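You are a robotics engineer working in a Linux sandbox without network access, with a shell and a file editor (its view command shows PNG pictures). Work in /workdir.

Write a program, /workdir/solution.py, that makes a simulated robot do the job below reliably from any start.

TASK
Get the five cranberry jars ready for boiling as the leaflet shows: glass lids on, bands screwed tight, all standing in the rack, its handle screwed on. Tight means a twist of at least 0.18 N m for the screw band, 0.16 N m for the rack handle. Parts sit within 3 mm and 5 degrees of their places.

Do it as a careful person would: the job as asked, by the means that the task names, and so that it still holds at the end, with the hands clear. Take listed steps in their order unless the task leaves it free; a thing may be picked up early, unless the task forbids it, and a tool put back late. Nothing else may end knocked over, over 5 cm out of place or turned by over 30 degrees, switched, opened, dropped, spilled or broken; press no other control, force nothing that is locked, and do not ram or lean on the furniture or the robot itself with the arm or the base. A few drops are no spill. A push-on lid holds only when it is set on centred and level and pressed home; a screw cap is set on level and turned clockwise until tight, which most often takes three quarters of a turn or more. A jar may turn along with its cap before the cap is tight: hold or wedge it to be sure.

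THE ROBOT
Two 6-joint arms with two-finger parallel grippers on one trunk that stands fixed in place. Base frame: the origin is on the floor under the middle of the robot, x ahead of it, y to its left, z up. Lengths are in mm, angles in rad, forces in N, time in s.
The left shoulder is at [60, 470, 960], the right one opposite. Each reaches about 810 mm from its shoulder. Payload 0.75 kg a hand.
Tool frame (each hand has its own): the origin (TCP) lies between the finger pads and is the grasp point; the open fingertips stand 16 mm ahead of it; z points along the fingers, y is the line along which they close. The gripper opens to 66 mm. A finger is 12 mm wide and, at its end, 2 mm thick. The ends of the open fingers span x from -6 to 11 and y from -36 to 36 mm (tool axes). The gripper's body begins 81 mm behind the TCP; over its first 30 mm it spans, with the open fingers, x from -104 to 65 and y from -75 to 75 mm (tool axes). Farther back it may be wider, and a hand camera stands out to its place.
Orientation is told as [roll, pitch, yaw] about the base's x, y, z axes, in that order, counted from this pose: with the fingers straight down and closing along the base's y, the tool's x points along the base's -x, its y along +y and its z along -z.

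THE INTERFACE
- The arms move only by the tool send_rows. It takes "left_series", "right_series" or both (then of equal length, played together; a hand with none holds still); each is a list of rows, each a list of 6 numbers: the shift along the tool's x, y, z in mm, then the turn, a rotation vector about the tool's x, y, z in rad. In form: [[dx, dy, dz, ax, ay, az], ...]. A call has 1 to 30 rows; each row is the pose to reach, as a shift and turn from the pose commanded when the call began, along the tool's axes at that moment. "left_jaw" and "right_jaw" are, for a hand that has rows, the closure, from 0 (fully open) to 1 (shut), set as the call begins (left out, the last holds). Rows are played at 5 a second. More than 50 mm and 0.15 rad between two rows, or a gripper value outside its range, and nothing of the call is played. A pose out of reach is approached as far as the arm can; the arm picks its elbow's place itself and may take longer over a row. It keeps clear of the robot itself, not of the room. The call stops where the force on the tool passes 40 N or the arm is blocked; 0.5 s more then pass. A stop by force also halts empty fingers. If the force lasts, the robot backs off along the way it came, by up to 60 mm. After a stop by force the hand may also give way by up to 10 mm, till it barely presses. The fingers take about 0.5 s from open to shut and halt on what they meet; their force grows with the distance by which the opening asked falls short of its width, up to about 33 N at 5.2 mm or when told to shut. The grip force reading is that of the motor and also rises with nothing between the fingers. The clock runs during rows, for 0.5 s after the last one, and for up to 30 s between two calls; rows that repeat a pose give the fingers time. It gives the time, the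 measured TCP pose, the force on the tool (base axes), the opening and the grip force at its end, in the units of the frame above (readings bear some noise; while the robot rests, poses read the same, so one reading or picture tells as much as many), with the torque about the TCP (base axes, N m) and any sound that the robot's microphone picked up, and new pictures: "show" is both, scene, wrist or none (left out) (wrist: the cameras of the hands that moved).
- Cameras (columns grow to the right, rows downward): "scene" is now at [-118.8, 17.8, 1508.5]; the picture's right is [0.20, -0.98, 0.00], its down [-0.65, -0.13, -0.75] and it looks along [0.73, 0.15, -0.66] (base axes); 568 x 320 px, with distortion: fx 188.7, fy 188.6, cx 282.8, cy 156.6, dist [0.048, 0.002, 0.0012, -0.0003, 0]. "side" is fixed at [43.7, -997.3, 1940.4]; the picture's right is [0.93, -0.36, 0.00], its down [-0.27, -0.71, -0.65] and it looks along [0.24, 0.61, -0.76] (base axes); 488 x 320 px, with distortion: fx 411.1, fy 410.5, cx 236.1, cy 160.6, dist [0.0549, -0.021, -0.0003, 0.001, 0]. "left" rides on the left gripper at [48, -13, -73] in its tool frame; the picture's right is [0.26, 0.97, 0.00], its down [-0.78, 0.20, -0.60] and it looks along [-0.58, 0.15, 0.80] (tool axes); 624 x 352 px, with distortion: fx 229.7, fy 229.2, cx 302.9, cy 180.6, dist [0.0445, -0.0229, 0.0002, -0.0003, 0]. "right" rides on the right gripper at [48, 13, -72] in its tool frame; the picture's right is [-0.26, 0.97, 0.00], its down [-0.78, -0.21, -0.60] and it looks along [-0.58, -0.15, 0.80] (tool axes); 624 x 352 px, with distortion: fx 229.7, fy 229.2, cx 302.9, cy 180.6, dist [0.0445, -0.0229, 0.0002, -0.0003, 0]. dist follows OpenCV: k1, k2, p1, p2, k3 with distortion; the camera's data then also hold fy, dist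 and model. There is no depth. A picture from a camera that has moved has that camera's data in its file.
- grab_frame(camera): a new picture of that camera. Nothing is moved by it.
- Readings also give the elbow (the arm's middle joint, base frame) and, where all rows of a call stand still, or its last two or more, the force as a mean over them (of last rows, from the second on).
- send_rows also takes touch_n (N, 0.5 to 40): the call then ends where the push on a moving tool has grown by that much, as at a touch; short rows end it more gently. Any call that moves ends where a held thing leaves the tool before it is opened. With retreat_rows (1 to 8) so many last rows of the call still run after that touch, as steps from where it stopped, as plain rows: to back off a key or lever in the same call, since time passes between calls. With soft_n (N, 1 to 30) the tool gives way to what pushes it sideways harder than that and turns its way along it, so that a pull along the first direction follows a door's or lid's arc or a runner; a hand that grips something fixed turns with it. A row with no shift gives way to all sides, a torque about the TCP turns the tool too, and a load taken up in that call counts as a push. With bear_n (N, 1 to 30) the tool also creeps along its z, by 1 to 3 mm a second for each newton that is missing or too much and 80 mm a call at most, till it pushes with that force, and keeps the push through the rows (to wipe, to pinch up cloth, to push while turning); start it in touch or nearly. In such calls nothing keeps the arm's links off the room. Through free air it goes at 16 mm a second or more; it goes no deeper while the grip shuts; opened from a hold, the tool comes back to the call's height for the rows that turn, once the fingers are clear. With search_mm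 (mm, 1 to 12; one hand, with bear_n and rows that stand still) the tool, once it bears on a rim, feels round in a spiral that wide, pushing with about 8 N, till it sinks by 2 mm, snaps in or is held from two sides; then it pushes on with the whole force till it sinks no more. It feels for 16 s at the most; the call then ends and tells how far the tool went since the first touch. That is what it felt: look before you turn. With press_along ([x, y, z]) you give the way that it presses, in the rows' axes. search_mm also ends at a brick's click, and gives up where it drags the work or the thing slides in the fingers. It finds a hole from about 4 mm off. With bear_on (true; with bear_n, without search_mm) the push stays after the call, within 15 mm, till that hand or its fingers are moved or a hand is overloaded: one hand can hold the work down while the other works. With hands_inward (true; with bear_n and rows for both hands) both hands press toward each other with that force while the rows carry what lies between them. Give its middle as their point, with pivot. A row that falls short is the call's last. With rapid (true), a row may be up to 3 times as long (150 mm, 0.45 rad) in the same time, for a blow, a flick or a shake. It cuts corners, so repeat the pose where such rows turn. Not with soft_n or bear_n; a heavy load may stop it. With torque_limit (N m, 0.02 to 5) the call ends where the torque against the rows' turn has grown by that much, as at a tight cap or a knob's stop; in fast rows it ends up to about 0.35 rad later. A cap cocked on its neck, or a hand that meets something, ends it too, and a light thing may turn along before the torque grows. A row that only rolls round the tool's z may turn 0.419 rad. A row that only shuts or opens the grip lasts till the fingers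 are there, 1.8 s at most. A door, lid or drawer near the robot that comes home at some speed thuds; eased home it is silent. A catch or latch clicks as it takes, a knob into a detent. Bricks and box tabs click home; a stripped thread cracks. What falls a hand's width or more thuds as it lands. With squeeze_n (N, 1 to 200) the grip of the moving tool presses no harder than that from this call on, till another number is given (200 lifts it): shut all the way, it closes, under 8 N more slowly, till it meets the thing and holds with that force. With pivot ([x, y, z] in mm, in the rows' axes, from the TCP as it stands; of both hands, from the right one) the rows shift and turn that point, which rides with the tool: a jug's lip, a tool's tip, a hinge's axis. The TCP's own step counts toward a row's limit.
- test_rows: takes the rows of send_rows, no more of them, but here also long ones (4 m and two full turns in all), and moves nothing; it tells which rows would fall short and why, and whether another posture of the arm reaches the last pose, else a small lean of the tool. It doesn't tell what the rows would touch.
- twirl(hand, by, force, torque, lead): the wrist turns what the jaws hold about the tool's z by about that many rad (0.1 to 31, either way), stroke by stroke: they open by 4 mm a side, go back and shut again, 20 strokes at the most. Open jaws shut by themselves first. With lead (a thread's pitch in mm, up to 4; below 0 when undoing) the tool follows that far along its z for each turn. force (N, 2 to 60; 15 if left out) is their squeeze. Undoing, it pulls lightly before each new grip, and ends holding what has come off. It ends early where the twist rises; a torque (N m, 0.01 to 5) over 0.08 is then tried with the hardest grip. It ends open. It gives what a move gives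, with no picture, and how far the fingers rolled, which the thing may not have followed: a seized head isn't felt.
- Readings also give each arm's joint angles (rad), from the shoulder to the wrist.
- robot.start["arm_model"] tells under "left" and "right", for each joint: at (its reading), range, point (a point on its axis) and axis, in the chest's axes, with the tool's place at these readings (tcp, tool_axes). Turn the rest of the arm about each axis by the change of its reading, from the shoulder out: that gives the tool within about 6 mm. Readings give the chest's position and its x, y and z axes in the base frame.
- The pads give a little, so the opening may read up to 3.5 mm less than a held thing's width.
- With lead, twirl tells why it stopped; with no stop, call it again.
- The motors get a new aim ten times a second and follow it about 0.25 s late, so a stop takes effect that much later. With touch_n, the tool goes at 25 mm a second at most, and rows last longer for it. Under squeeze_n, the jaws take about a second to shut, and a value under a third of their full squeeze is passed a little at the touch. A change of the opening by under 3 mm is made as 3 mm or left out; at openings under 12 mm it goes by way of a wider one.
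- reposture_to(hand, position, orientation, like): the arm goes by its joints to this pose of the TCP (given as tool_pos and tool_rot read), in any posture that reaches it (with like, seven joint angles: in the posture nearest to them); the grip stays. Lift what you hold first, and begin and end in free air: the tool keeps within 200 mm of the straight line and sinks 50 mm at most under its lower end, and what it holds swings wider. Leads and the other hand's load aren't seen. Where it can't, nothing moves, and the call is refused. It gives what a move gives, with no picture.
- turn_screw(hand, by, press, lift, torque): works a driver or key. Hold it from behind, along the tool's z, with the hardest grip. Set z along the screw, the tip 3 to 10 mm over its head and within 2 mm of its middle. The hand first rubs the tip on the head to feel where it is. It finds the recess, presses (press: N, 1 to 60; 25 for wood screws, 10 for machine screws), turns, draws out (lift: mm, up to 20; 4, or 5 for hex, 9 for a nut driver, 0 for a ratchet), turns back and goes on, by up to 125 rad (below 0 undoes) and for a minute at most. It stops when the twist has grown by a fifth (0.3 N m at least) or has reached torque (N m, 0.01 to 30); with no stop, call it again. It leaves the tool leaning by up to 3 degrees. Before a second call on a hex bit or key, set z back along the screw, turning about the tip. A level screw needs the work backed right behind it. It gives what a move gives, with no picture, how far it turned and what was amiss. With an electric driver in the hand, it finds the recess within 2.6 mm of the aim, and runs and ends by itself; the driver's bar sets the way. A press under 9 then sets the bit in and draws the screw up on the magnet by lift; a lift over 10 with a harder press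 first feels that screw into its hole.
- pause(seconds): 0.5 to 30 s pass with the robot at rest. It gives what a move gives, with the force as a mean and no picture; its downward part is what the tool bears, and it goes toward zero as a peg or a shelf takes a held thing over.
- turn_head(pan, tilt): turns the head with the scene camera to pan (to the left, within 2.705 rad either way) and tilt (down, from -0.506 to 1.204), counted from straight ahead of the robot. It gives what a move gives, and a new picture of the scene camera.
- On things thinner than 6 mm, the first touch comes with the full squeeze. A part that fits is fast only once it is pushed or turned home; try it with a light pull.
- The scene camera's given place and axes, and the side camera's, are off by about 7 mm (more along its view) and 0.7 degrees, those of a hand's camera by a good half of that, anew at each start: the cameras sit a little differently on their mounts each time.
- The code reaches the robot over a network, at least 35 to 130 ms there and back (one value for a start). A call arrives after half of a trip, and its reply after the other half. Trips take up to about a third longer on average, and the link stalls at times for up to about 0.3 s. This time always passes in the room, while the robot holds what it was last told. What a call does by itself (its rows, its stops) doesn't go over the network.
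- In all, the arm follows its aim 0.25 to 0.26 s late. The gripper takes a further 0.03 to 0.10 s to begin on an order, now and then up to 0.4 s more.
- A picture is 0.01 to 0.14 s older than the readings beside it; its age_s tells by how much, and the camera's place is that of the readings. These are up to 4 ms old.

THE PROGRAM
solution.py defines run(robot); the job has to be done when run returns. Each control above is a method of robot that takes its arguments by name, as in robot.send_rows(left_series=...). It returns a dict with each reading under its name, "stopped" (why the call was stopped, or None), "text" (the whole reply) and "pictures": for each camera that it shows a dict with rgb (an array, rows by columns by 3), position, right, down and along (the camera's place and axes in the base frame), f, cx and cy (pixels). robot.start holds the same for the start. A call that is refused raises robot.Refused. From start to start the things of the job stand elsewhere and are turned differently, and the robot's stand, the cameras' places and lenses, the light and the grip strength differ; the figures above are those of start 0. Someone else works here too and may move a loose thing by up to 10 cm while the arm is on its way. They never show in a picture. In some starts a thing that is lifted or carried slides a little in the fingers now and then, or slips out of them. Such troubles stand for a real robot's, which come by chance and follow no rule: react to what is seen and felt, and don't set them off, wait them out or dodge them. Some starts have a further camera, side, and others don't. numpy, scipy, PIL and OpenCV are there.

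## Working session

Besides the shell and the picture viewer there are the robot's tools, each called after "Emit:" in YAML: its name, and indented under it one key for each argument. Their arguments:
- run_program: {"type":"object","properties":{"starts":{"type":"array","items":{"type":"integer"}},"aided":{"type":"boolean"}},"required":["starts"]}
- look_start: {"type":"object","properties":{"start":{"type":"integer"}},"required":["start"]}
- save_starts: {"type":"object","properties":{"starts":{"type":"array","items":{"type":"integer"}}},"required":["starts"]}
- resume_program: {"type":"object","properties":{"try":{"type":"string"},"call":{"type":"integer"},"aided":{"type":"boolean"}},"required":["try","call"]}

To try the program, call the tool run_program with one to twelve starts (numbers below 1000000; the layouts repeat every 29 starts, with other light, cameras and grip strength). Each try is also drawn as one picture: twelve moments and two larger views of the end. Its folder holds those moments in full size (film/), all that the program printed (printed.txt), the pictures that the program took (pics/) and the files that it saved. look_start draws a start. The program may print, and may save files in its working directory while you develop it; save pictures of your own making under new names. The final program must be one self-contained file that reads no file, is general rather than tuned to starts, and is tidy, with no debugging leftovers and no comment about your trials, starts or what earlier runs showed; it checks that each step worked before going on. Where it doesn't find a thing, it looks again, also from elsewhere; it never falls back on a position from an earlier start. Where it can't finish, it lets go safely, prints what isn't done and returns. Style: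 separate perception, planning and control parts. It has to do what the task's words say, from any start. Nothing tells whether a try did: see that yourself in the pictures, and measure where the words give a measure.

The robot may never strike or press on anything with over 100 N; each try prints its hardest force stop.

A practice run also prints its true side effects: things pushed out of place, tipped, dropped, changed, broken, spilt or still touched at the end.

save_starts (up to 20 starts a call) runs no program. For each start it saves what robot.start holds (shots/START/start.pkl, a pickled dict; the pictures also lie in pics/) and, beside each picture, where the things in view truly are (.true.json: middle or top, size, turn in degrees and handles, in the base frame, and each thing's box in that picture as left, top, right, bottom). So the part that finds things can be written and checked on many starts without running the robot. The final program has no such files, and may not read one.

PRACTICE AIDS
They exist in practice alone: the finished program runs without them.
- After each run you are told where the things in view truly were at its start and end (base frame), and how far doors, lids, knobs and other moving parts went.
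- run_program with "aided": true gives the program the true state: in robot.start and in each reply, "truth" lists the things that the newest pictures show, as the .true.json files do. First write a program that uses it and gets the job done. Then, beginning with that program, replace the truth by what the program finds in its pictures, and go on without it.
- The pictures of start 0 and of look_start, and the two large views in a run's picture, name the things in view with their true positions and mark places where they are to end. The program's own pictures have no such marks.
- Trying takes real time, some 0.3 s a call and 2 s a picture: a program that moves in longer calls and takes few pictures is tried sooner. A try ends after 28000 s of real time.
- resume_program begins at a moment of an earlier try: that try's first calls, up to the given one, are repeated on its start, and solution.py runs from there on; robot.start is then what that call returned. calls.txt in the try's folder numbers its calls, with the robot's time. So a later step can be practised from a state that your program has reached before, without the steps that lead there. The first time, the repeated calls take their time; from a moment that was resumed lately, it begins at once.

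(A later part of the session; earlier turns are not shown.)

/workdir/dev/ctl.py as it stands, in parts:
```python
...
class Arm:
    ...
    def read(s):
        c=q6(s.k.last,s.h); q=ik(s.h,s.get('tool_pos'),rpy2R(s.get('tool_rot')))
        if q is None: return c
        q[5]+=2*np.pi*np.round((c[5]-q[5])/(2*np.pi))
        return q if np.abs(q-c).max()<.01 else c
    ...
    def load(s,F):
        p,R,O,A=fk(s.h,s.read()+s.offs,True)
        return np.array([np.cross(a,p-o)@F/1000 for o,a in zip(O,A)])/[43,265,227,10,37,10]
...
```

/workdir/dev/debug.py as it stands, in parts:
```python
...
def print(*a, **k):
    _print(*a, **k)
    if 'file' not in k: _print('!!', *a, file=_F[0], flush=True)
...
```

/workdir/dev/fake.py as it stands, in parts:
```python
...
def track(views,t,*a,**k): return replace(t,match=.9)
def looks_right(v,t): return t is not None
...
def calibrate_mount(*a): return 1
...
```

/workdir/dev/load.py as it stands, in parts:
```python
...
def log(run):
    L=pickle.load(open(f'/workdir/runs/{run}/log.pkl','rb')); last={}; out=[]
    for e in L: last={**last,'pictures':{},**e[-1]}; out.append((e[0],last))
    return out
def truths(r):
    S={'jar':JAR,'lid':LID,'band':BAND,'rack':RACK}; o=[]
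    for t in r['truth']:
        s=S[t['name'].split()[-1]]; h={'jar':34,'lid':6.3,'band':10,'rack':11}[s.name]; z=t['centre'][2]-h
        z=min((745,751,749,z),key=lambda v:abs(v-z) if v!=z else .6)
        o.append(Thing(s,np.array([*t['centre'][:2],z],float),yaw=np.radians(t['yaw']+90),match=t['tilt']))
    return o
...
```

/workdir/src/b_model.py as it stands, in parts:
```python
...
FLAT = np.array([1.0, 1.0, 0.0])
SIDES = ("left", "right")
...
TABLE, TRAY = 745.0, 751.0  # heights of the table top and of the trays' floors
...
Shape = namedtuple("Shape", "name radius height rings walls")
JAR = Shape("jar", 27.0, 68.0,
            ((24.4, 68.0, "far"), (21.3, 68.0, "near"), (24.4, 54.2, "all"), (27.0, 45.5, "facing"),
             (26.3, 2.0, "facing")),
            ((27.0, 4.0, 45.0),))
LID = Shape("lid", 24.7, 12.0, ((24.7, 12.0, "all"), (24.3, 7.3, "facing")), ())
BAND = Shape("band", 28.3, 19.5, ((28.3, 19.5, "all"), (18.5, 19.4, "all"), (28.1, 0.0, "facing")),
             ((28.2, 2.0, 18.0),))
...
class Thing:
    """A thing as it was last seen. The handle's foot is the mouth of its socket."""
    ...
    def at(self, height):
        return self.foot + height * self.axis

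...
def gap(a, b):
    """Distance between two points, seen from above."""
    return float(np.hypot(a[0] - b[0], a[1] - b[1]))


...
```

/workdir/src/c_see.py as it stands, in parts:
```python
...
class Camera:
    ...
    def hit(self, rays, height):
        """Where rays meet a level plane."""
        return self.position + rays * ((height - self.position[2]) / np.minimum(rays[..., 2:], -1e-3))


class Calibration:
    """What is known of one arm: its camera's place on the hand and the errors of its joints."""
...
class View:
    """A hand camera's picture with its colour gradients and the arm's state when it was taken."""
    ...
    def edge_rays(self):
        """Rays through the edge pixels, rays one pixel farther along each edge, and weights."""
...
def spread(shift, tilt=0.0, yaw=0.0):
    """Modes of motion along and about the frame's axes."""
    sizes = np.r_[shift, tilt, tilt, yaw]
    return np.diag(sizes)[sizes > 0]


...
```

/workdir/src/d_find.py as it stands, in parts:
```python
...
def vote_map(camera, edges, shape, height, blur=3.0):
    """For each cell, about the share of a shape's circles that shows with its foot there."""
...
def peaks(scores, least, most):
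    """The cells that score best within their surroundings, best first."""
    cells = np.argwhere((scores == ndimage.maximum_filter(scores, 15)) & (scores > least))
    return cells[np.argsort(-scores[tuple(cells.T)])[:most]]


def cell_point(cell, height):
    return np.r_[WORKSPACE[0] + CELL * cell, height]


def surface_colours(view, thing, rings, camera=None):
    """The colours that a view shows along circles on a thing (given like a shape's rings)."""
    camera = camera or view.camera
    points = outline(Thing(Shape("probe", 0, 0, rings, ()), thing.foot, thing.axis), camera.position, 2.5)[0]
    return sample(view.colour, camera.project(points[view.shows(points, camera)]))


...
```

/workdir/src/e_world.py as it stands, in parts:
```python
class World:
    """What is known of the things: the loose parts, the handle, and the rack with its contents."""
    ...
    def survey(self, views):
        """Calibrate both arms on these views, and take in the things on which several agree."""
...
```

```bash
cd /workdir; cat dev/debug.py dev/fake.py dev/tr.sh dev/ev.py dev/lp.py dev/load.py dev/ds.py; ls runs
```

```text
# ---------------------------------------------------------------- practice logging only
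import pickle as _pk, sys as _sys, time as _tm, traceback as _tb
np.set_printoptions(suppress=True, precision=1, linewidth=250)
_LOG, _F, _T0 = [], [None], _tm.time()
def _note(*a): print(*a, file=_F[0], flush=True)
def _fmt(t):
    if not isinstance(t, Thing): return str(t)
    return '%s %s ax(%.3f %.3f) m%.2f' % (t.shape.name, t.foot.round(1), t.axis[0], t.axis[1], t.match) + (' yaw%.1f' % np.degrees(t.yaw) if t.shape is RACK else '')
def _stack():
    f, n = _sys._getframe(2), []
    while f is not None and f.f_code.co_name != 'run':
        if f.f_code.co_name not in ('send', 'follow', 'attempt', 'work', '<lambda>', 'nudge', 'view_after', 'wrapped', '<listcomp>', 'logged'): n.append(f.f_code.co_name)
        f = f.f_back
    return '.'.join(n[::-1])
class _Spy:
    def __init__(s, r): s.r, s.start, s.Refused = r, r.start, r.Refused; _LOG.append(('start', {}, r.start))
    def send_rows(s, **kw):
        tag = _stack()
        try: rep = s.r.send_rows(**kw)
        except s.Refused as e: _note('REFUSED', tag, e); raise
        _LOG.append((tag, kw, rep)); return rep
def _wrap(owner, name, show):
    fn = getattr(owner, name) if owner is not None else globals()[name]
    def wrapped(*a, **k):
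        r = fn(*a, **k); show(r, *a, **k); return r
    setattr(owner, name, wrapped) if owner is not None else globals().__setitem__(name, wrapped)
_send = Arm.send
def logged(s, commands, opening=None, **o):
    n = len(_LOG)
    try: return _send(s, commands, opening, **o)
    finally:
        if len(_LOG) > n:
            p, R = s.pose; st = s.state; h = s.side
            _note('%d %s t%.0f(%.0f) %s n%d' % (len(_LOG) - 1, h[0], st['clock'], _tm.time() - _T0, _LOG[-1][0], len(commands)), 'tip', p + R @ FINGERTIP, 'z(%.3f %.3f) q6 %.2f' % (R[0, 2], R[1, 2], s.readings[5]),
                  'F', np.array(st[h + '_wrist_force']).round(), 'Tz', st[h + '_wrist_torque'][2], 'w', s.width, 'PIC' if o.get('show') else '', 'STOP ' + st['stopped'] if st['stopped'] else '')
Arm.send = logged
def _truth(t, view=None):
    tr = _LOG[-1][2].get('truth')
    if not tr or t is None or t.shape is HANDLE: return ''
    c = [x for x in tr if x['name'].endswith(t.shape.name)]
    if not c: return ''
    x = min(c, key=lambda x: gap(x['centre'], t.foot)); return '| true %s tilt %s' % (x['centre'], x['tilt'])
_wrap(World, 'survey', lambda r, w, v: _note('  SURVEY', [(s, (c.offsets * 1000).round()) for s, c in {x.calibration.side: x.calibration for x in v}.items()], *['\n    ' + _fmt(t) for t in w.loose + [w.rack, w.handle]]))
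_wrap(World, 'measure', lambda r, w, v, t: _note('    measure', _fmt(r), _truth(r)))
_wrap(World, 'follow_rack', lambda r, w, *a: _note('    rack', r, _fmt(w.rack), _truth(w.rack)))
_wrap(World, 'measure_part', lambda r, w, v, well, stage, *a: _note('    part', well, _fmt(r), 'rel', None if r is None else r.foot - w.rack.part(well, stage).foot, _truth(r)))
_wrap(World, 'seek_handle', lambda r, *a: _note('    handle', _fmt(r)))
_wrap(None, 'measure_held', lambda r, v, h: _note('    held', _fmt(h), '->', _fmt(r), _truth(r.from_frame(*v[-1].tool)), 'est', r.from_frame(*v[-1].tool).at(r.shape.height / 2)))
_wrap(None, 'calibrate_mount', lambda r, c, v: _note('    mount', c.side, c.mount.position, round(r, 2)))
_wrap(Arm, 'trim', lambda r, s, l, t, *a, **k: _note('    trim off', s.point(l) - t))
_wrap(Arm, 'sink', lambda r, s, l, t, *a, **k: _note('    sink off', s.point(l) - t))
_wrap(Arm, 'stroke', lambda r, *a: _note('    stroke', r))
_run, _print = run, print
def print(*a, **k):
    _print(*a, **k)
    if 'file' not in k: _print('!!', *a, file=_F[0], flush=True)
def run(robot):
    _F[0] = open(type(robot).__dict__.get('trace', 'trace.txt'), 'w')
    try: _run(_Spy(robot))
    except Exception: _note(_tb.format_exc()); raise
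    finally:
        if 'trace' not in type(robot).__dict__: _pk.dump(_LOG, open('log.pkl', 'wb'))
"""kinematic smoke test: ideal robot, perception stubbed by truth of shots/N"""
import sys; exec(open('/workdir/dev/load.py').read()); exec(open('/workdir/dev/debug.py').read())
class Fake:
    class Refused(Exception): pass
    trace='/tmp/fake_trace.txt'
    def __init__(s,n,handle):
        s.start=pickle.load(open(f'/workdir/shots/{n}/start.pkl','rb')); T={}
        for f in glob.glob(f'/workdir/shots/{n}/**/*.true.json',recursive=True):
            j=json.load(open(f)); j=j if isinstance(j,list) else [v for v in j.values() if isinstance(v,list)][0]
            for t in truths({'truth':[x for x in j if x['name'].split()[-1] in('jar','lid','band','rack')]}): T[(t.shape.name,)+tuple(t.foot[:2].round())]=t
        s.things=list(T.values()); s.handle=handle; s.q={h:read_joints(s.start,h) for h in SIDES}; s.c={h:s.q[h]-sag(s.q[h]) for h in SIDES}; s.w={h:66. for h in SIDES}; s.t=0; s.roll=0; s.worst=[]; s.pics=0
    def send_rows(s,**k):
        h='left' if 'left_series' in k else 'right'; rows=np.array(k[h+'_series']); assert 1<=len(rows)<=30,len(rows); p0,R0=forward(h,s.c[h]); prev=np.zeros(6); stop=None
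        f=sys._getframe(); L={}
        while f: L.setdefault(f.f_code.co_name,f.f_locals); f=f.f_back
        if h+'_jaw' in k:
            j=k[h+'_jaw']; assert 0<=j<=1
            s.w[h]=66*(1-j) if j<1 else L['take']['grip'].width if 'take' in L else 32.2 if 'hand_over' in L else L['screw_tight']['width']
        for r in rows:
            d=turn_of(turn(prev[3:]).T@turn(r[3:])); pure=np.abs(d[:2]).max()<1e-4 and np.abs(r[:3]-prev[:3]).max()<1e-2
            if np.linalg.norm(r[:3]-prev[:3])>50 or np.linalg.norm(r[3:]-prev[3:])>(.419 if pure else .15): raise s.Refused('row limit %s %s'%(r-prev,d))
            prev=r; c=inverse(h,p0+R0@r[:3],R0@turn(r[3:])); c[5]=s.c[h][5]+wrap(c[5]-s.c[h][5]); dq=abs(c[5]-s.c[h][5]); s.c[h]=c; s.t+=.2
            assert np.linalg.norm(forward(h,c)[0]-p0-R0@r[:3])<.5,'reach'; assert abs(c[5])<3.04 and c[4]<2.19 and -1.8<c[1]<1.2 and c[2]<3.1,c
            x=c+sag(s.q[h]); b=friction(s.q[h]); q=np.clip(s.q[h],x-b,x+b)
            if 'stroke' in L or 'press' in L or 'relax' in L: q[:5]=s.q[h][:5]
            s.q[h]=q
            if 'torque_limit' in k:
                s.roll+=dq
                if s.roll>(8 if s.w[h]>40 else 19): stop='the torque grew'; s.c[h]=s.q[h].copy(); break
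        if 'let_go' in L: s.roll=0
        s.t+=.7; o={'clock':s.t,'stopped':stop,'pictures':s.start['pictures']}; s.pics+='show' in k
        for h in SIDES:
            p,R=forward(h,s.q[h]); o.update({h+'_tool_pos':p,h+'_tool_rot':Rotation.from_matrix(R@fingers_down(0)).as_euler('xyz'),h+'_joint angles':np.insert(s.q[h],2,0),h+'_grip_width':s.w[h],h+'_wrist_force':[0,0,0],h+'_wrist_torque':[0,0,0]})
        return o
def track(views,t,*a,**k): return replace(t,match=.9)
def looks_right(v,t): return t is not None
def detect(*a): return []
def calibrate_mount(*a): return 1
def find_handle(*a): return F.handle
def sv(w,views): w.loose=[t for t in F.things if t.shape is not RACK]; w.rack=[t for t in F.things if t.shape is RACK][0]; w.handle=F.handle
World.survey=sv
_e=easiest
def easiest(side,poses,opening,ob):
    r=_e(side,poses,opening,ob)
    if r is not None: F.worst.append((round(clearance(r[0]+hand_points(opening)@r[1].T,ob)),round(float(np.arccos(min(1,-r[1][2,2]))),2)))
    return r
for n in map(int,sys.argv[1:]):
    a=n*1.3; ax=unit(heading(a)+.07*UP); H=Thing(HANDLE,np.array([625,480,751.])) if n%5==2 else Thing(HANDLE,np.array([640,520,764.])-62*ax,ax)
    F=Fake(n,H); print(n,''.join(sorted(t.shape.name[0] for t in F.things)),end=' ',file=sys.stdout); t=time.time()
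    try: run(F)
    except Exception as e: _tb.print_exc(limit=-4)
    _print('   sim %.0f s, calls %d, pics %d, cpu %.1f'%(F.t,len(_LOG),F.pics,time.time()-t),'min clr',min(F.worst or [0]),'max lean',max([w[1] for w in F.worst] or [0])); _LOG.clear()
#!/bin/bash
# dev/tr.sh RUN from to : compact trace
awk -v a=$2 -v b=$3 '{ if ($1 ~ /^[0-9]+$/) n=$1; if (n>=a && n<=b) print }' /workdir/runs/$1/trace.txt | grep -v -E '\.trim n|^    rack' | sed -E 's/ t[0-9]+\([0-9]+\) / /; s/bring_part\.//; s/ +/ /g; s/\[ /[/g; s/ \]/]/g; s/\. / /g; s/\.\]/]/g; s/0\.([0-9]{2,3})/.\1/g; s/ q6 [-0-9.]+//; s/ n[0-9]+ tip//' | cut -c1-190
# dev/ev.py RUN : when did things in the rack change (truth)
import pickle,sys,numpy as np
for run in sys.argv[1:]:
    L=pickle.load(open(f'/workdir/runs/{run}/log.pkl','rb')); last={}; print('==',run)
    for i,(t,kw,r) in enumerate(L):
        if not r.get('pictures') : continue
        for x in r.get('truth',[]):
            k=x.get('id',x['name']); c=np.array(x['centre'])
            if i==0: pass
            key=x['name']
            if x['tilt']>=3 and (key,tuple(np.round(c/3))) not in last:
                last[(key,tuple(np.round(c/3)))]=1; print(i,t[-32:],key,x['centre'],'tilt',x['tilt'])
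"""lp.py run out [idx...] : montage of logged pictures"""
import sys,pickle,cv2,numpy as np,argparse
a=argparse.ArgumentParser(); a.add_argument('run'); a.add_argument('idx',nargs='*'); a.add_argument('-c',type=int,default=3); a.add_argument('-s',type=float,default=.75); a.add_argument('-o',default='view/a.png'); a.add_argument('--crop',type=int,nargs=4); a.add_argument('-l',action='store_true'); a=a.parse_args()
L=pickle.load(open(f'runs/{a.run}/log.pkl','rb')); P=[(i,e[0],c,p) for i,e in enumerate(L) for c,p in (e[-1].get('pictures') or {}).items()]
if a.l or not a.idx: print(' '.join(f'{i}{c[0]}:{t}' for i,t,c,p in P)); sys.exit()
ims=[]
for i,t,c,p in P:
    if str(i)+c[0] in a.idx or (str(i) in a.idx and c in('left','right')):
        im=p['rgb'][...,::-1]
        if c in('left','right'): im=im[::-1,::-1]
        im=cv2.resize(im,(624,352))
        if a.crop: im=im[a.crop[1]:a.crop[3],a.crop[0]:a.crop[2]]
        im=cv2.resize(im,None,fx=a.s,fy=a.s,interpolation=cv2.INTER_AREA if a.s<1 else cv2.INTER_CUBIC); cv2.putText(im,f'{i}{c[0]} {t}',(5,18),0,.55,(0,255,255),1); ims.append(im)
while len(ims)%a.c: ims.append(ims[0]*0)
cv2.imwrite(a.o,np.vstack([np.hstack(ims[i:i+a.c]) for i in range(0,len(ims),a.c)]))
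import glob,pickle,sys,time,json
for _f in sorted(glob.glob('/workdir/src/*.py')): exec(compile(open(_f).read(),_f,'exec'))
sys.path.insert(0,'/workdir/dev'); from mont import mont
np.set_printoptions(suppress=True,precision=2,linewidth=200)
def log(run):
    L=pickle.load(open(f'/workdir/runs/{run}/log.pkl','rb')); last={}; out=[]
    for e in L: last={**last,'pictures':{},**e[-1]}; out.append((e[0],last))
    return out
def truths(r):
    S={'jar':JAR,'lid':LID,'band':BAND,'rack':RACK}; o=[]
    for t in r['truth']:
        s=S[t['name'].split()[-1]]; h={'jar':34,'lid':6.3,'band':10,'rack':11}[s.name]; z=t['centre'][2]-h
        z=min((745,751,749,z),key=lambda v:abs(v-z) if v!=z else .6)
        o.append(Thing(s,np.array([*t['centre'][:2],z],float),yaw=np.radians(t['yaw']+90),match=t['tilt']))
    return o
def draw(view,things,S=2,cam=None,im=None,col=(0,255,0),text=True):
    cam=cam or view.camera; H,W=view.strength.shape
    if im is None: im=cv2.resize(view.colour[::-1,::-1,::-1].astype(np.uint8),None,fx=S,fy=S,interpolation=cv2.INTER_CUBIC)
    f=lambda u:(np.array([W-1,H-1])-u+.5)*S-.5
    for t in things:
        if t is None: continue
        for u in f(cam.project(outline(t,cam.position)[0])):
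            if abs(u).max()<5000: cv2.circle(im,tuple(np.round(u*8).astype(int).tolist()),6,col,-1,cv2.LINE_AA,3)
        u=f(cam.project(t.at(t.shape.height)))
        if text and abs(u).max()<5000: cv2.putText(im,'%s%.2f'%(t.shape.name[0],t.match),(int(u[0])-15,int(u[1])),0,.4,(0,255,255),1)
    return im
# datasets of views with truth from aided runs; calibrations from the logged survey
exec(open('/workdir/dev/load.py').read())
import os
def calibs(run):
    f=f'/workdir/runs/{run}/cal.pkl'; L=log(run); cal={s:Calibration(s,L[0][1]) for s in SIDES}
    if os.path.exists(f):
        for s,(p,a,o) in pickle.load(open(f,'rb')).items(): cal[s].mount=Camera(cal[s].mount.lens,p,a); cal[s].offsets=o
        return L,cal
    views=[]
    for s in ('right','left'):
        R=[r for t,r in L if t=='survey.look' and s in r['pictures']][:5]
        calibrate_mount(cal[s],[View(cal[s],r) for r in R]); views+=[View(cal[s],r) for r in R]
    World().survey(views)
    pickle.dump({s:(c.mount.position,c.mount.axes,c.offsets) for s,c in cal.items()},open(f,'wb')); return L,cal
def shape_of(t): return {'jar':JAR,'lid':LID,'band':BAND,'rack':RACK}[t['name'].split()[-1]]
def true_thing(t,off):
    s=shape_of(t); h={'jar':34,'lid':6.3,'band':10,'rack':11}[s.name]
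    return Thing(s,np.array([t['centre'][0]+off[0],t['centre'][1]+off[1],t['centre'][2]-h+off[2]]))
003_start7
004_start7
005_start1
005_start2
005_start22
005_start3
006_start1
006_start2
006_start22
007_start1
008_start1
009_start1
010_start1
011_start1
012_start1
012_start2
012_start22
012_start3
013_start1
013_start2
013_start22
013_start3
014_start40
014_start41
014_start42
014_start43
014_start44
014_start45
014_start46
014_start47
014_start48
014_start49
014_start50
014_start51
015_start52
015_start53
015_start54
015_start55
015_start56
015_start57
015_start58
015_start60
016_start1
016_start2
016_start22
016_start3
017_start1
017_start2
017_start22
017_start3
018_start1
```

View /workdir/start0/pics/000_scene.png

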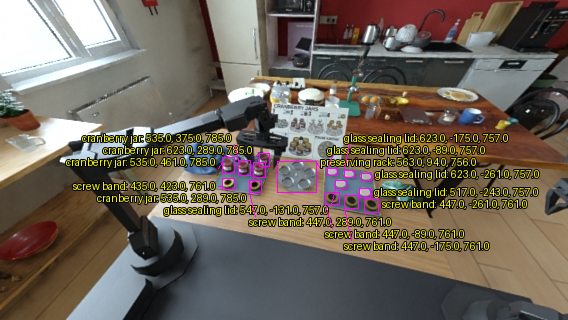

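```bash
cd /workdir; dev/tr.sh 017_start1 10 75; cat dev/t31.py; ls dev; ls runs/017_start1
```

```text
10 l survey.look [418.6 39.8 937.5] z(.008 -.009) F [-6 8 -2] Tz .07 w 66.0 PIC 
11 l survey.look [378.9 0 964.3] z(.076 -.115) F [5 -8 0] Tz -.06 w 66.0 PIC 
12 l survey.look [387.3 290.3 989.9] z(-.005 .002) F [5 -2 0] Tz .03 w 66.0 PIC 
 mount left [49.8 -15.9 -78.4] .95
 handle handle [582.4 537.8 762.1] ax(.059 -.996) m.43
 SURVEY [('right', array([-4., -2., 1., 9., 24., -18])), ('left', array([-18., 1., -2., 41., 33., 1]))] 
 lid [530.8 -88.6 751] ax(.000 .000) m.00 
 band [442.5 -89.1 751] ax(.000 .000) m.00 
 lid [619.7 -86.7 751] ax(.000 .000) m.00 
 band [442.7 -175 751] ax(.000 .000) m.00 
 band [443 -261.2 751] ax(.000 .000) m.00 
 lid [547.9 -248.9 751] ax(.000 .000) m.00 
 band [449.1 282.9 751] ax(.000 .000) m.00 
 lid [642.3 -250.5 751] ax(.000 .000) m.00 
 lid [633.1 -172.4 751] ax(.000 .000) m.00 
 jar [616.5 289.4 751] ax(.000 .000) m.00 
 band [441.3 376.6 751] ax(.000 .000) m.00 
 jar [615.4 375.9 751] ax(.000 .000) m.00 
 jar [528.3 375.5 751] ax(.000 .000) m.00 
 jar [527.5 460.3 751] ax(.000 .000) m.00 
 jar [528.7 288 751] ax(.000 .000) m.00 
 handle [582.4 537.8 762.1] ax(.059 -.996) m.43
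13 l draw_rack.look [552.9 102.1 829.3] z(.183 -.133) F [-7 5 0] Tz .06 w 66.0 PIC 
14 l draw_rack.take.move [566.2 92.9 757.8] z(.178 -.132) F [-8 6 2] Tz .02 w 46.0 
 trim off [1.7 -1.1 3.9]
17 l draw_rack.take.sink [565.9 95.5 751.3] z(.161 -.112) F [-9 6 6] Tz .03 w 46.0 
 sink off [-0.8 1 -2.7]
18 l draw_rack.take.grip [564.9 93.7 751.1] z(.159 -.112) F [4 -4 8] Tz .03 w 21.4 
19 l draw_rack.move [310.6 98 752.6] z(.019 -.011) F [7 -4 -2] Tz -.18 w 21.4 
20 l draw_rack.move [299.5 4.7 753.3] z(-.011 .020) F [-2 12 6] Tz -.03 w 21.4 
21 l draw_rack.grip [291.4 -2.5 752.1] z(-.012 .008) F [-2 6 3] Tz -.01 w 46.2 
22 l draw_rack.look [280.3 16.5 897.1] z(-.003 -.010) F [0 -1 -2] Tz -.03 w 66.0 PIC 
23 l fetch.look [530.2 292.4 837.4] z(.018 -.007) F [-7 2 0] Tz .03 w 66.0 PIC 
 measure jar [530 289.1 751] ax(.000 .000) m.59 | true [535.0, 289.0, 785.0] tilt 0
24 l fetch.pick_up.take.move [527.9 287.2 793.5] z(.018 -.009) F [0 -0 1] Tz -.07 w 66.0 
 trim off [-0.6 0.5 2.6]
27 l fetch.pick_up.take.sink [530.7 289 789.2] z(.031 .001) F [0 -0 2] Tz -.04 w 66.0 
 sink off [0.7 -0.1 0.2]
28 l fetch.pick_up.take.grip [530.7 289.1 789.1] z(.031 .001) F [-0 1 4] Tz -.03 w 52.4 
29 l insert.aim_at_well.look [279.9 -68.9 832.7] z(.004 -.020) F [-4 10 -2] Tz -.05 w 52.4 PIC 
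 held jar [5.4 0 53.3] ax(-.025 .000) m.00 -> jar [5.9 -0.7 53.2] ax(-.040 .017) m.69 | true [283.0, -67.0, 826.0] tilt 1 est [279.5 -68.4 828.6]
30 l insert [283.3 -66.2 806.8] z(.025 -.024) F [1 -4 -1] Tz 0.0 w 52.4 
 trim off [-0.9 0.4 16.7]
35 l insert.sink [285.2 -67.7 800.7] z(.026 -.030) F [-3 4 -1] Tz .01 w 52.4 
 sink off [0.1 0.4 1.7]
36 l insert.sink [285.9 -69.5 790.4] z(.027 -.033) F [-4 6 4] Tz .04 w 52.4 
 sink off [0.8 -1.4 3]
37 l let_go.grip [285.4 -68.2 788] z(.025 -.026) F [-4 8 1] Tz .04 w 66.0 
38 l let_go [286.1 -67.4 840.2] z(.030 -.034) F [-0 -1 -3] Tz .04 w 66.0 PIC 
 part 3 jar [285 -68.5 751.7] ax(.022 -.008) m.67 rel [-1.1 0.2 0.4] | true [290.0, -67.0, 783.0] tilt 0
39 l fetch.look [612.2 296.6 835.4] z(.036 -.018) F [-9 3 -1] Tz .05 w 66.0 PIC 
 measure jar [617.1 289.8 751] ax(.000 .000) m.56 | true [623.0, 289.0, 785.0] tilt 0
40 l fetch.pick_up.take.move [618.8 287.3 793.7] z(.032 -.029) F [-9 2 1] Tz .05 w 66.0 
 trim off [0.5 0.3 4]
42 l fetch.pick_up.take.sink [618.5 289.6 785.5] z(.026 -.017) F [1 -0 1] Tz .01 w 66.0 
 sink off [1.3 -0.2 -3.6]
43 l fetch.pick_up.take.grip [617.9 289.5 785.4] z(.024 -.016) F [-6 2 1] Tz -.04 w 52.4 
44 l insert.aim_at_well.look [222 -9.7 834.3] z(-.001 -.023) F [-2 6 -1] Tz -.07 w 52.4 PIC 
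 held jar [5.6 0 49.6] ax(-.029 .000) m.00 -> jar [6.5 -0.3 49.1] ax(-.044 .007) m.63 | true [226.0, -6.0, 831.0] tilt 1 est [221.5 -8.6 834.3]
45 l insert [225.5 -12 805.2] z(.017 -.035) F [-0 -1 -1] Tz -.03 w 52.4 
 trim off [-0 0.5 18.8]
50 l insert.sink [225.9 -11.8 794.7] z(.020 -.035) F [-1 0 -0] Tz -.07 w 52.4 
 sink off [-0 -0.3 2.4]
51 l insert.sink [226 -12.3 789.9] z(.020 -.035) F [-0 0 0] Tz -.07 w 52.4 
 sink off [0 -0.7 9.1]
52 l insert.shift.move [225.5 -9.9 813.5] z(.016 -.031) F [1 -1 -4] Tz .01 w 52.4 
53 l insert.aim_at_well.look [225.1 -9.1 827.7] z(.019 -.042) F [3 -6 -4] Tz .06 w 52.4 PIC 
 held jar [6.5 -0.3 49.1] ax(-.044 .007) m.63 -> jar [6.5 -0.5 48.7] ax(-.043 .009) m.71 | true [229.0, -5.0, 824.0] tilt 1 est [224.5 -8 828.1]
54 l insert [226.4 -12.2 808.5] z(.022 -.044) F [1 -1 0] Tz -.04 w 52.4 
 trim off [1.3 -1.1 22.2]
59 l insert.sink [225.3 -11.2 790] z(.017 -.029) F [-1 3 0] Tz 0.0 w 52.4 
 sink off [-0.9 0.3 -2.5]
60 l insert.sink [225.3 -11.2 789.9] z(.017 -.029) F [0 2 -1] Tz -.02 w 52.4 
 sink off [-0.9 0.3 8.9]
61 l insert.shift.move [225.8 -11.2 816.1] z(.018 -.030) F [0 -1 -4] Tz .07 w 52.4 
62 l insert [228.1 -10.8 807.7] z(.020 -.038) F [-1 0 1] Tz .09 w 52.4 
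 trim off [0 -0.4 22.4]
64 l insert.sink [227 -10.6 791.8] z(.017 -.030) F [-1 2 -1] Tz .05 w 52.4 
 sink off [-1.7 0.8 -0.7]
65 l insert.sink [227.1 -11.3 786.3] z(.020 -.029) F [-2 3 13] Tz -.09 w 52.4 
 sink off [-1.5 0.2 5.3]
66 l let_go.grip [232.3 -11.2 782.9] z(.029 -.034) F [-1 0 1] Tz .01 w 66.0 
67 l let_go [229.2 -10.7 832] z(.028 -.036) F [1 -2 -2] Tz -.01 w 66.0 PIC 
 part 2 jar [226.5 -7.8 752.5] ax(.014 -.027) m.59 rel [1.3 3.6 0.6] | true [231.0, -7.0, 783.0] tilt 0
68 l fetch.look [527.9 376.4 834.5] z(.018 -.006) F [-5 -0 1] Tz .04 w 66.0 PIC 
 measure jar [529.7 375.4 751] ax(.000 .000) m.48 | true [535.0, 375.0, 785.0] tilt 0
69 l fetch.pick_up.take.move [528.4 375.3 794.6] z(.011 -.011) F [1 -0 2] Tz .04 w 66.0 
 trim off [-1.3 -0.1 5.6]
70 l fetch.pick_up.take.sink [529.5 375.6 789.9] z(.015 -.009) F [-1 -0 0] Tz .01 w 66.0 
 sink off [-0.2 0.2 0.8]
71 l fetch.pick_up.take.grip [529.4 375.6 789.5] z(.015 -.009) F [-1 -0 4] Tz .02 w 52.4 
72 l insert.aim_at_well.look [511.1 332.6 822.5] z(.019 -.012) F [-1 0 0] Tz 0.0 w 0.0 PIC STOP stopped in row 5 (left hand): the held thing left the tool; the commanded pose is now the meas
!! Once more, as the jar slipped out of the fingers
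73 l free_hands.look [497.2 336.1 926.3] z(.017 -.003) F [0 1 -2] Tz -.08 w 66.0 PIC 
74 l fetch.look [527.5 377.5 838.4] z(.015 -.013) F [-5 1 1] Tz .03 w 66.0 PIC 
 measure jar [528.8 377.1 751] ax(.000 .000) m.62 | true [534.0, 377.0, 785.0] tilt 0
75 l fetch.pick_up.take.move [528.4 377.6 792.1] z(.016 -.014) F [0 0 2] Tz .02 w 66.0 
 trim off [-0.4 0.5 3]
exec(open('/workdir/dev/load.py').read())
O=pickle.load(open('/workdir/dev/t30.pkl','rb'))
def gold(c):
    r,g,b=c.T; return (g-b>0.33*(g+10))&(r>0.95*g)&(r<1.5*g)
def red(c):
    r,g,b=c.T; return (r-g>0.25*(r+g+10))&(b>0.8*g)
def pale(c): return (c.min(1)>80)&(np.ptp(c,axis=1)<0.3*c.max(1))
q=lambda v:' '.join('%.2f'%x for x in np.percentile(v,[0,5,50,95,100]))
for hyp in (1,2,3):
  for st in (1,2,3):
    S=[o for o in O if o['hyp']==hyp and o['stage']==st and len(o['f'][0])>5 and len(o['f'][1])>5 and o['dist']<65]
    if not S: continue
    print('hyp',hyp,'true',st,len(S),'match',q([o['match'] for o in S]),'| red',q([red(o['f'][0]).mean() for o in S]),'| pale',q([pale(o['f'][0]).mean() for o in S]),'| gold',q([gold(o['f'][1]).mean() for o in S]))
    if hyp==st:
        for k in ('let_go','aim_at_well.look'):
            Z=[o for o in S if o['tag'].endswith(k)]
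            if Z: print('    ',k,len(Z),'d mean',np.mean([o['d'] for o in Z],0),'sd',np.std([o['d'] for o in Z],0),'tilt',q([o['tilt'] for o in Z]))
build.sh
cands.pkl
cmds.pkl
cmds.py
ctl.py
debug.py
ds.py
e1.py
e2.py
e3.py
e4.py
e5.py
e6.py
e7.py
e8.py
e_body.py
ev.py
fake.py
geo.py
kin.py
lib0.py
load.py
lp.py
mont.py
obs.py
obs2.py
plot.py
poses.pkl
poses2.pkl
t1.py
t10.py
t11.py
t12.py
t13.py
t14.py
t15.py
t16.py
t17.py
t18.py
t19.py
t2.py
t20.py
t21.py
t22.py
t23.py
t3.py
t30.pkl
t30.py
t31.py
t32.py
t33.pkl
t33.py
t34.py
t35.py
t36.py
t4.py
t5.py
t6.py
t7.py
t8.py
t9.py
tr.sh
cal.pkl
calls.txt
film
film.png
log.pkl
pics
printed.txt
solution.py
trace.txt
```

```bash
cd /workdir; cat dev/t21.py; echo; cat dev/t30.py; python3 dev/t31.py; python3 dev/lp.py 015_start52 -l;  python3 dev/lp.py 014_start40 -l
```

```text
# survey calibration vs truth
exec(open('/workdir/dev/load.py').read())
from multiprocessing import Pool
def work(run):
    L=log(run); T={}
    for t,r in L:
        for th in truths(r): T[(th.shape.name,)+tuple(th.foot[:2].round())]=th
    T=list(T.values()); T+=[Thing(WELL,w) for t in T if t.shape is RACK for w in t.wells()]
    C=[];F=[];cnt=[]; t0=time.time()
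    for h in SIDES:
        c=Calibration(h,L[0][1]); C.append(c); R=[r for t,r in L if h in r['pictures'] and r[h+'_grip_width']>60]; V=[View(c,r) for r in R]; calibrate_mount(c,V[:4])
        for v in V[1:]:
            D=detect(v,(RACK,JAR,LID,BAND)); cnt.append(''.join(sorted(d.shape.name[0] for d in D)))
            for d in D: F+=fixes_of(v,d)
    t1=time.time(); n=calibrate_joints(C,F); t2=time.time(); off=[c.offsets.copy() for c in C]
    def resid(o,full=False):
        for c,oo in zip(C,o.reshape(2,6)): c.offsets=oo
        E=[]
        for f,t in zip(F,A):
            cam=f.view.camera; ray=cam.axes@f.local; top=t.at(t.shape.height); E.append(np.r_[(cam.hit(ray,top[2])-top)[:2],(cam.position+ray)[2]-top[2],np.linalg.norm(ray)])
        E=np.array(E)
        return E if full else np.r_[(E[:,:2]/(E[:,3:]*.004)).ravel(),o/np.tile(JOINT_ERROR,2)]
    A=[min((t for t in T if t.shape is f.shape),key=lambda t:gap(t.foot,f.view.camera.hit(f.view.camera.axes@f.local,f.height))) for f in F]
    E=resid(np.concatenate(off),True); o=least_squares(resid,np.concatenate(off),loss='cauchy').x; E2=resid(o,True)
    s='%s n%d/%d t%.1f %.1f  xy med %.1f (%.1f) bad %d | '%(run[4:],n,len(F),t1-t0,t2-t1,np.median(np.hypot(*E[:,:2].T)),np.median(np.hypot(*E2[:,:2].T)),(np.hypot(*E2[:,:2].T)>8).sum())
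    for h,a,b in zip(SIDES,off,o.reshape(2,6)):
        q=inverse(h,np.array([300,0,860.]),fingers_down(-OUTWARD[h])); (p,R),(p2,R2)=forward(h,q+a),forward(h,q+b); s+=' %s %s'%((p-p2).round(1),np.degrees(turn_of(R@R2.T)).round(1))
    return s,cnt,[(f.shape.name,e[2]/e[3]*100) for f,e in zip(F,E2)]
runs=[f.split('/')[-1] for f in sorted(glob.glob('runs/015_*'))]
with Pool(2) as p: R=p.map(work,runs)
for s,cnt,_ in R: print(s); print('   ',' '.join(cnt))
for k in('jar','lid','band','well'): print(k,'z err % of range',np.percentile([e for r in R for n,e in r[2] if n==k],[5,25,50,75,95]))

exec(open('/workdir/dev/ds.py').read())
OFF={'017_start1':(-4.7,-.5,1),'017_start2':(2.3,.7,0),'017_start3':None,'017_start22':None}
out=[]
def feats(view,th):
    s=th.shape; top=s.height if s is not JAR else 54
    mid=surface_colours(view,th,[(r,top,'all') for r in (5,10,15)]); rim=surface_colours(view,th,[(r,s.height,'all') for r in ((21,25) if s is BAND else (20,))])
    return mid,rim
for run in OFF:
    L,cal=calibs(run)
    import re
    tr=open(f'/workdir/runs/{run}/trace.txt').read()
    m=re.findall(r'rack True rack \[ *(\S+) +(\S+) +(\S+) *\].*true \[(\S+), (\S+),',tr); m=np.array(m,float); off=np.r_[np.median(m[:,:2]-m[:,3:5],0),np.median(m[:,2])-745]; print(run,off)
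    for i,(tag,r) in enumerate(L):
        if i<14 or i>270 or not r['pictures'] or 'next_part' in tag: continue
        side=list(r['pictures'])[0]; view=View(cal[side],r); T=[t for t in r['truth'] if t['tilt']<3]
        things=[true_thing(t,off) for t in T]; tip=view.tool[0]
        held=[t for t in things if t.shape is not RACK and np.linalg.norm(t.at(t.shape.height/2)-tip)<32 and r[side+'_grip_width']<60]
        jars=[t for t in things if t.shape is JAR]
        for j in jars:
            if j in held or j.foot[2]-off[2]>750: continue
            if gap(j.foot,tip)>75: continue
            on=[t.shape for t in things if t not in held and gap(t.foot,j.foot)<6]; stage=3 if BAND in on else 2 if LID in on else 1
            for hyp,(sh,h) in ((1,(JAR,0)),(2,(LID,62)),(3,(BAND,62))):
                g=Thing(sh,j.foot+h*UP); blocks=[x for x in jars if x is not j]+held
                fit=track([view],g,spread([2.5,2.5,2.5],0.05),(2,),blocks,least=0.3)
                if fit is None: continue
                out.append(dict(run=run,i=i,tag=tag,stage=stage,hyp=hyp,match=fit.match,d=fit.foot-g.foot,tilt=np.arccos(min(1,fit.axis[2])),f=feats(view,fit),dist=gap(j.foot,tip),h=tip[2]))
pickle.dump(out,open('/workdir/dev/t30.pkl','wb')); print(len(out))
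hyp 1 true 1 46 match 0.36 0.41 0.56 0.64 0.70 | red 0.00 0.22 1.00 1.00 1.00 | pale 0.00 0.00 0.00 0.31 1.00 | gold 0.00 0.00 0.00 0.00 0.00
     let_go 20 d mean [-0.24  0.12  0.34] sd [1.35 1.39 0.73] tilt 0.01 0.01 0.03 0.06 0.06
     aim_at_well.look 19 d mean [ 1.23 -0.26  1.01] sd [1.42 2.33 0.94] tilt 0.00 0.00 0.04 0.07 0.09
hyp 1 true 2 57 match 0.18 0.24 0.36 0.48 0.53 | red 0.00 0.00 0.00 0.00 0.05 | pale 0.55 0.78 1.00 1.00 1.00 | gold 0.00 0.00 0.00 0.00 0.02
hyp 1 true 3 16 match 0.24 0.25 0.30 0.37 0.38 | red 0.00 0.00 0.00 0.00 0.00 | pale 0.73 0.81 0.85 0.94 1.00 | gold 0.00 0.15 0.39 0.45 0.48
hyp 2 true 1 48 match 0.29 0.35 0.53 0.71 0.91 | red 0.00 0.20 0.82 1.00 1.00 | pale 0.00 0.00 0.07 0.51 1.00 | gold 0.00 0.00 0.00 0.00 0.00
hyp 2 true 2 60 match 0.38 0.49 0.71 0.90 0.95 | red 0.00 0.00 0.00 0.00 0.00 | pale 0.81 1.00 1.00 1.00 1.00 | gold 0.00 0.00 0.00 0.00 0.00
     let_go 19 d mean [ 0.44  1.47 -1.12] sd [0.85 1.12 0.88] tilt 0.00 0.00 0.02 0.05 0.05
     aim_at_well.look 22 d mean [-0.16  0.41 -0.71] sd [1.04 0.91 0.86] tilt 0.00 0.00 0.01 0.05 0.06
hyp 2 true 3 16 match 0.25 0.27 0.34 0.44 0.45 | red 0.00 0.00 0.00 0.00 0.00 | pale 0.82 0.83 0.92 0.96 0.97 | gold 0.46 0.47 0.52 0.57 0.59
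hyp 3 true 1 48 match 0.08 0.16 0.28 0.44 0.55 | red 0.00 0.09 0.77 1.00 1.00 | pale 0.00 0.00 0.13 0.78 1.00 | gold 0.00 0.00 0.00 0.02 0.05
hyp 3 true 2 59 match 0.16 0.18 0.26 0.40 0.48 | red 0.00 0.00 0.00 0.00 0.00 | pale 0.66 1.00 1.00 1.00 1.00 | gold 0.00 0.00 0.00 0.06 0.09
hyp 3 true 3 16 match 0.59 0.60 0.68 0.76 0.79 | red 0.00 0.00 0.00 0.00 0.00 | pale 0.95 0.99 1.00 1.00 1.00 | gold 0.57 0.59 0.98 1.00 1.00
     let_go 6 d mean [-0.14  0.15  0.68] sd [0.74 1.01 0.43] tilt 0.02 0.02 0.02 0.03 0.03
     aim_at_well.look 9 d mean [0.23 0.23 1.4 ] sd [0.67 0.36 0.81] tilt 0.01 0.01 0.01 0.03 0.03
0s:start 0r:start 0l:start 0s:start 1s:head 3l:view 4l:view 5l:view 6l:view 7l:view 8l:view 9r:view 10r:view 11r:view 12r:view 13r:view 14r:view
0s:start 0r:start 0l:start 0s:start 1s:head 3l:view 4l:view 5l:view 6l:view 7l:view 9r:view 10r:view 11r:view 12r:view 13r:view 15s:truth
```

```bash
cd /workdir; python3 - <<'E'
import re
s=open('src/b_model.py').read()
s=s.replace('LID = Shape("lid", 24.7, 12.0, ((24.7, 12.0, "all"), (24.3, 7.3, "facing")), ())','LID = Shape("lid", 24.7, 12.8, ((24.5, 12.8, "all"),), ())')
open('src/b_model.py','w').write(s)
E
cat > dev/t40.py <<'E'
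# features of all candidates in survey views (true and false), over many lights
exec(open('/workdir/dev/ds.py').read())
from multiprocessing import Pool
def work(run):
    L=log(run); T={}
    for t,r in L[:16]:
        for th in truths(r): T[(th.shape.name,)+tuple(th.foot[:2].round())]=th
    T=list(T.values()); views=[]; out=[]
    for h in SIDES:
        c=Calibration(h,L[0][1]); R=[r for t,r in L[1:16] if h in r['pictures'] and r[h+'_grip_width']>60 and t in('view','survey.look')][-5:]
        calibrate_mount(c,[View(c,r) for r in R]); views+=[View(c,r) for r in R]
    w=World(); w.survey(views)
    d=[t.foot-min((x for x in T if x.shape is t.shape),key=lambda x:gap(x.foot,t.foot)).foot for t in w.loose]; off=np.median(d,0)*FLAT
    for v in views:
        cam,edges=v.camera,v.edge_rays()
        for shape in (JAR,LID,BAND):
            vm=vote_map(cam,edges,shape,TRAY)
            for cell in peaks(vm,0.17 if shape is JAR else 0.3,14):
                fit=track([v],Thing(shape,cell_point(cell,TRAY)),spread([3,3,6],.025),blurs=(2,),least=.5)
                if fit is None: continue
                top=cam.hit(fit.at(shape.height)-cam.position,TRAY+shape.height)
                near=min(T,key=lambda x:gap(x.foot+off,top)); lab=near.shape.name if gap(near.foot+off,top)<10 else 'none'
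                s=shape; col=lambda rings:surface_colours(v,fit,rings)
                out.append(dict(run=run,shape=shape.name,lab=lab,match=fit.match,vote=vm[tuple(cell)],top=top,dist=np.linalg.norm(top-cam.position),
                  mid=col([(r,54 if s is JAR else s.height,'all') for r in (5,10,15)]),ring=col([(r,s.height,'all') for r in (21,25)]),rim=col([(s.radius-4.5,s.height,'all')]),
                  wall=col(((27.0,17.0,"facing"),(27.0,38.0,"facing"))),old=looks_right(v,fit)))
    return run,''.join(sorted(t.shape.name[0] for t in w.loose)),np.abs(np.array(d)-off)[:,:2].max(),w.rack is not None,w.handle is not None,out
runs=[f.split('/')[-1] for f in sorted(glob.glob('runs/015_*')+glob.glob('runs/017_*'))]
with Pool(2) as p: R=p.map(work,runs)
for r in R: print(r[:5])
pickle.dump([o for r in R for o in r[5]],open('dev/t40.pkl','wb'))
E
time python3 dev/t40.py
cat > dev/t41.py <<'E'
exec(open('/workdir/dev/load.py').read())
O=pickle.load(open('/workdir/dev/t40.pkl','rb'))
def gold(c):
    r,g,b=c.T; return (g-b>0.33*(g+10))&(r>0.95*g)&(r<1.5*g)
def red(c):
    r,g,b=c.T; return (r-g>0.25*(r+g+10))&(b>0.8*g)
def pale(c): return (c.min(1)>80)&(np.ptp(c,axis=1)<0.3*c.max(1))
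q=lambda v:' '.join('%.2f'%x for x in np.percentile(v,[0,5,50,95,100]))
for sh in('jar','lid','band'):
    for lab in ('jar','lid','band','none'):
        S=[o for o in O if o['shape']==sh and o['lab']==lab and len(o['mid'])>7 and len(o['ring'])>7]
        if not S: continue
        print(sh,'true',lab,len(S),'old ok',sum(o['old'] for o in S),'match',q([o['match'] for o in S]),'| red',q([red(np.vstack([o['mid'],o['wall']])).mean() for o in S]),'| pale',q([pale(o['mid']).mean() for o in S]),'| gold',q([gold(o['ring']).mean() for o in S]))
E
python3 dev/t41.py
```

```text
('015_start52', 'bbbbbjjjjlllll', np.float64(4.799674907350607), True, True)
('015_start53', 'bbbbbjjjjjlllll', np.float64(3.9971533051948427), True, True)
('015_start54', 'bbbbbjjjjjlllll', np.float64(2.942272938355927), True, False)
('015_start55', 'bbbbbjjjjjlllll', np.float64(4.731198522011198), True, False)
('015_start56', 'bbbbbjjjjjlllll', np.float64(2.8079823906099364), True, True)
('015_start57', 'bbbbbjjjjlllll', np.float64(2.896882990613733), True, True)
('015_start58', 'bbbbbjjjjjlllll', np.float64(0.9085452356215455), True, True)
('015_start60', 'bbbbbjjjjjlllll', np.float64(1.7029834523192449), True, True)
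('017_start1', 'bbbbbjjjjjllllll', np.float64(114.40914637902424), True, True)
('017_start2', 'bbbbbjjjjjlllll', np.float64(2.7719029644418356), True, True)
('017_start22', 'bbbbjjjjjllll', np.float64(1.158123612182436), True, True)
('017_start3', 'bbbbjjjjjlllll', np.float64(2.18595815949368), True, True)
jar true jar 272 old ok 232 match 0.26 0.36 0.58 0.75 0.80 | red 0.00 0.02 0.39 0.70 0.84 | pale 0.00 0.00 0.29 1.00 1.00 | gold 0.00 0.00 0.00 0.00 0.01
jar true lid 18 old ok 0 match 0.10 0.15 0.20 0.27 0.28 | red 0.00 0.00 0.00 0.00 0.00 | pale 0.00 0.34 1.00 1.00 1.00 | gold 0.00 0.00 0.00 0.26 0.63
jar true band 37 old ok 0 match 0.15 0.21 0.29 0.38 0.42 | red 0.00 0.00 0.00 0.00 0.00 | pale 0.00 0.00 0.00 0.46 1.00 | gold 0.00 0.03 0.41 0.53 0.60
jar true none 1078 old ok 5 match 0.09 0.16 0.28 0.43 0.58 | red 0.00 0.00 0.00 0.14 0.72 | pale 0.00 0.00 0.72 1.00 1.00 | gold 0.00 0.00 0.00 0.59 0.81
lid true jar 109 old ok 0 match 0.24 0.36 0.50 0.61 0.69 | red 0.01 0.08 0.24 0.61 0.82 | pale 0.00 0.00 0.32 0.68 0.78 | gold 0.00 0.00 0.00 0.00 0.00
lid true lid 275 old ok 264 match 0.53 0.63 0.83 0.97 0.98 | red 0.00 0.00 0.00 0.00 0.00 | pale 1.00 1.00 1.00 1.00 1.00 | gold 0.00 0.00 0.00 0.00 0.00
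lid true band 277 old ok 0 match 0.25 0.32 0.45 0.59 0.69 | red 0.00 0.00 0.00 0.00 0.01 | pale 0.00 0.00 0.00 0.28 0.46 | gold 0.00 0.07 0.75 0.94 1.00
lid true none 620 old ok 8 match 0.23 0.31 0.47 0.67 0.97 | red 0.00 0.00 0.00 0.68 0.81 | pale 0.00 0.00 0.74 1.00 1.00 | gold 0.00 0.00 0.00 0.66 0.86
band true jar 10 old ok 0 match 0.20 0.22 0.36 0.44 0.46 | red 0.31 0.31 0.32 0.53 0.56 | pale 0.05 0.10 0.28 0.48 0.51 | gold 0.00 0.00 0.00 0.00 0.00
band true lid 59 old ok 0 match 0.21 0.25 0.32 0.41 0.47 | red 0.00 0.00 0.00 0.00 0.00 | pale 1.00 1.00 1.00 1.00 1.00 | gold 0.00 0.00 0.00 0.00 0.00
band true band 301 old ok 297 match 0.63 0.79 0.91 0.95 0.97 | red 0.00 0.00 0.00 0.00 0.04 | pale 0.00 0.00 0.00 0.09 0.81 | gold 0.00 0.00 1.00 1.00 1.00
band true none 393 old ok 1 match 0.21 0.29 0.41 0.56 0.68 | red 0.00 0.00 0.00 0.70 0.87 | pale 0.00 0.00 0.93 1.00 1.00 | gold 0.00 0.00 0.00 0.00 0.00
real	0m57.218s
user	1m48.316s
sys	0m2.111s
```

```bash
cd /workdir; cat > dev/t42.py <<'E'
exec(open('/workdir/dev/t41.py').read().split("for sh in")[0])
for run in sorted({o['run'] for o in O}):
    S=[o for o in O if o['run']==run and o['shape']=='band'==o['lab'] and len(o['ring'])>7]
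    c=np.array([np.median(o['ring'],0) for o in S]); Ld=np.array([np.median(o['mid'],0) for o in O if o['run']==run and o['shape']=='lid'==o['lab'] and len(o['mid'])>7])
    print(run,len(S),'band',np.median(c,0).round(),'(g-b)/g',q((c[:,1]-c[:,2])/(c[:,1]+10)),'r/g',q(c[:,0]/c[:,1]),'lid',np.median(Ld,0).round())
for o in O:
    if o['old'] and o['lab']!=o['shape']: print(o['run'],o['shape'],o['lab'],o['top'].round(),'m %.2f vote %.2f dist %.0f'%(o['match'],o['vote'],o['dist']),np.median(o['mid'],0).round())
S=[o for o in O if o['shape']=='lid'==o['lab']]; print('lid match by dist',[(d,q([o['match'] for o in S if d<=o['dist']<d+100])) for d in (200,300,400)], 'vote',q([o['vote'] for o in S]))
E
python3 dev/t42.py
```

```text
015_start52 25 band [136. 107.  47.] (g-b)/g 0.01 0.02 0.52 0.57 0.58 r/g 1.00 1.00 1.26 1.31 1.43 lid [172. 164. 163.]
015_start53 27 band [170. 141.  66.] (g-b)/g 0.01 0.01 0.49 0.56 0.57 r/g 0.97 0.99 1.15 1.20 1.21 lid [188. 189. 187.]
015_start54 24 band [146. 119.  52.] (g-b)/g 0.01 0.01 0.51 0.56 0.59 r/g 1.00 1.00 1.22 1.30 1.38 lid [199. 197. 197.]
015_start55 22 band [156. 124.  49.] (g-b)/g 0.00 0.01 0.55 0.60 0.60 r/g 1.01 1.01 1.28 1.37 1.44 lid [193. 179. 165.]
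015_start56 27 band [149. 116.  53.] (g-b)/g 0.03 0.03 0.51 0.58 0.59 r/g 1.01 1.02 1.27 1.35 1.40 lid [185. 169. 160.]
015_start57 22 band [167. 132.  57.] (g-b)/g 0.00 0.01 0.50 0.60 0.63 r/g 1.00 1.00 1.25 1.36 1.47 lid [181. 164. 153.]
015_start58 24 band [172. 131.  56.] (g-b)/g 0.01 0.01 0.52 0.60 0.60 r/g 0.98 0.99 1.24 1.39 1.44 lid [216. 190. 174.]
015_start60 25 band [117.  98.  42.] (g-b)/g -0.01 0.01 0.54 0.57 0.58 r/g 0.97 0.99 1.21 1.28 1.35 lid [158. 156. 154.]
017_start1 27 band [178. 142.  63.] (g-b)/g 0.01 0.01 0.51 0.59 0.61 r/g 1.00 1.00 1.25 1.43 1.51 lid [186. 162. 150.]
017_start2 29 band [173. 141.  56.] (g-b)/g 0.02 0.06 0.49 0.57 0.58 r/g 0.99 1.00 1.19 1.26 1.27 lid [177. 162. 146.]
017_start22 24 band [140. 111.  51.] (g-b)/g 0.00 0.02 0.53 0.58 0.58 r/g 0.98 0.99 1.24 1.34 1.41 lid [200. 194. 187.]
017_start3 25 band [160. 136.  62.] (g-b)/g 0.01 0.01 0.51 0.56 0.59 r/g 0.98 0.98 1.22 1.40 1.47 lid [181. 172. 161.]
015_start52 jar none [631. 295. 819.] m 0.53 vote 0.30 dist 495 [152. 125. 134.]
015_start53 lid none [561. 509. 764.] m 0.61 vote 0.52 dist 453 [238. 238. 239.]
015_start53 jar none [511. 461. 819.] m 0.39 vote 0.30 dist 381 [147.  89.  95.]
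015_start54 jar none [520. 281. 819.] m 0.38 vote 0.29 dist 281 [116.  70.  76.]
015_start55 lid none [ 607. -287.  764.] m 0.97 vote 0.40 dist 519 [200. 186. 172.]
015_start56 lid none [496. 495. 764.] m 0.57 vote 0.71 dist 422 [254. 254. 254.]
015_start56 lid none [587. 500. 764.] m 0.54 vote 0.53 dist 462 [254. 254. 254.]
015_start56 jar none [533. 453. 819.] m 0.47 vote 0.29 dist 395 [129.  70.  68.]
017_start1 lid none [ 629. -163.  764.] m 0.84 vote 0.33 dist 800 [159. 133. 119.]
017_start1 lid none [500.  62. 764.] m 0.57 vote 0.73 dist 413 [156. 144. 141.]
017_start1 lid none [505. 143. 764.] m 0.71 vote 0.68 dist 382 [169. 157. 153.]
017_start2 jar none [538. 259. 819.] m 0.41 vote 0.25 dist 392 [118.  97. 106.]
017_start2 band none [577. 529. 770.] m 0.68 vote 0.30 dist 688 [116. 129. 133.]
017_start3 lid none [500.  79. 764.] m 0.62 vote 0.71 dist 400 [139. 134. 133.]
lid match by dist [(200, '0.88 0.89 0.93 0.97 0.97'), (300, '0.57 0.66 0.89 0.97 0.98'), (400, '0.53 0.65 0.76 0.96 0.98')] vote 0.33 0.41 0.73 0.95 1.07
```

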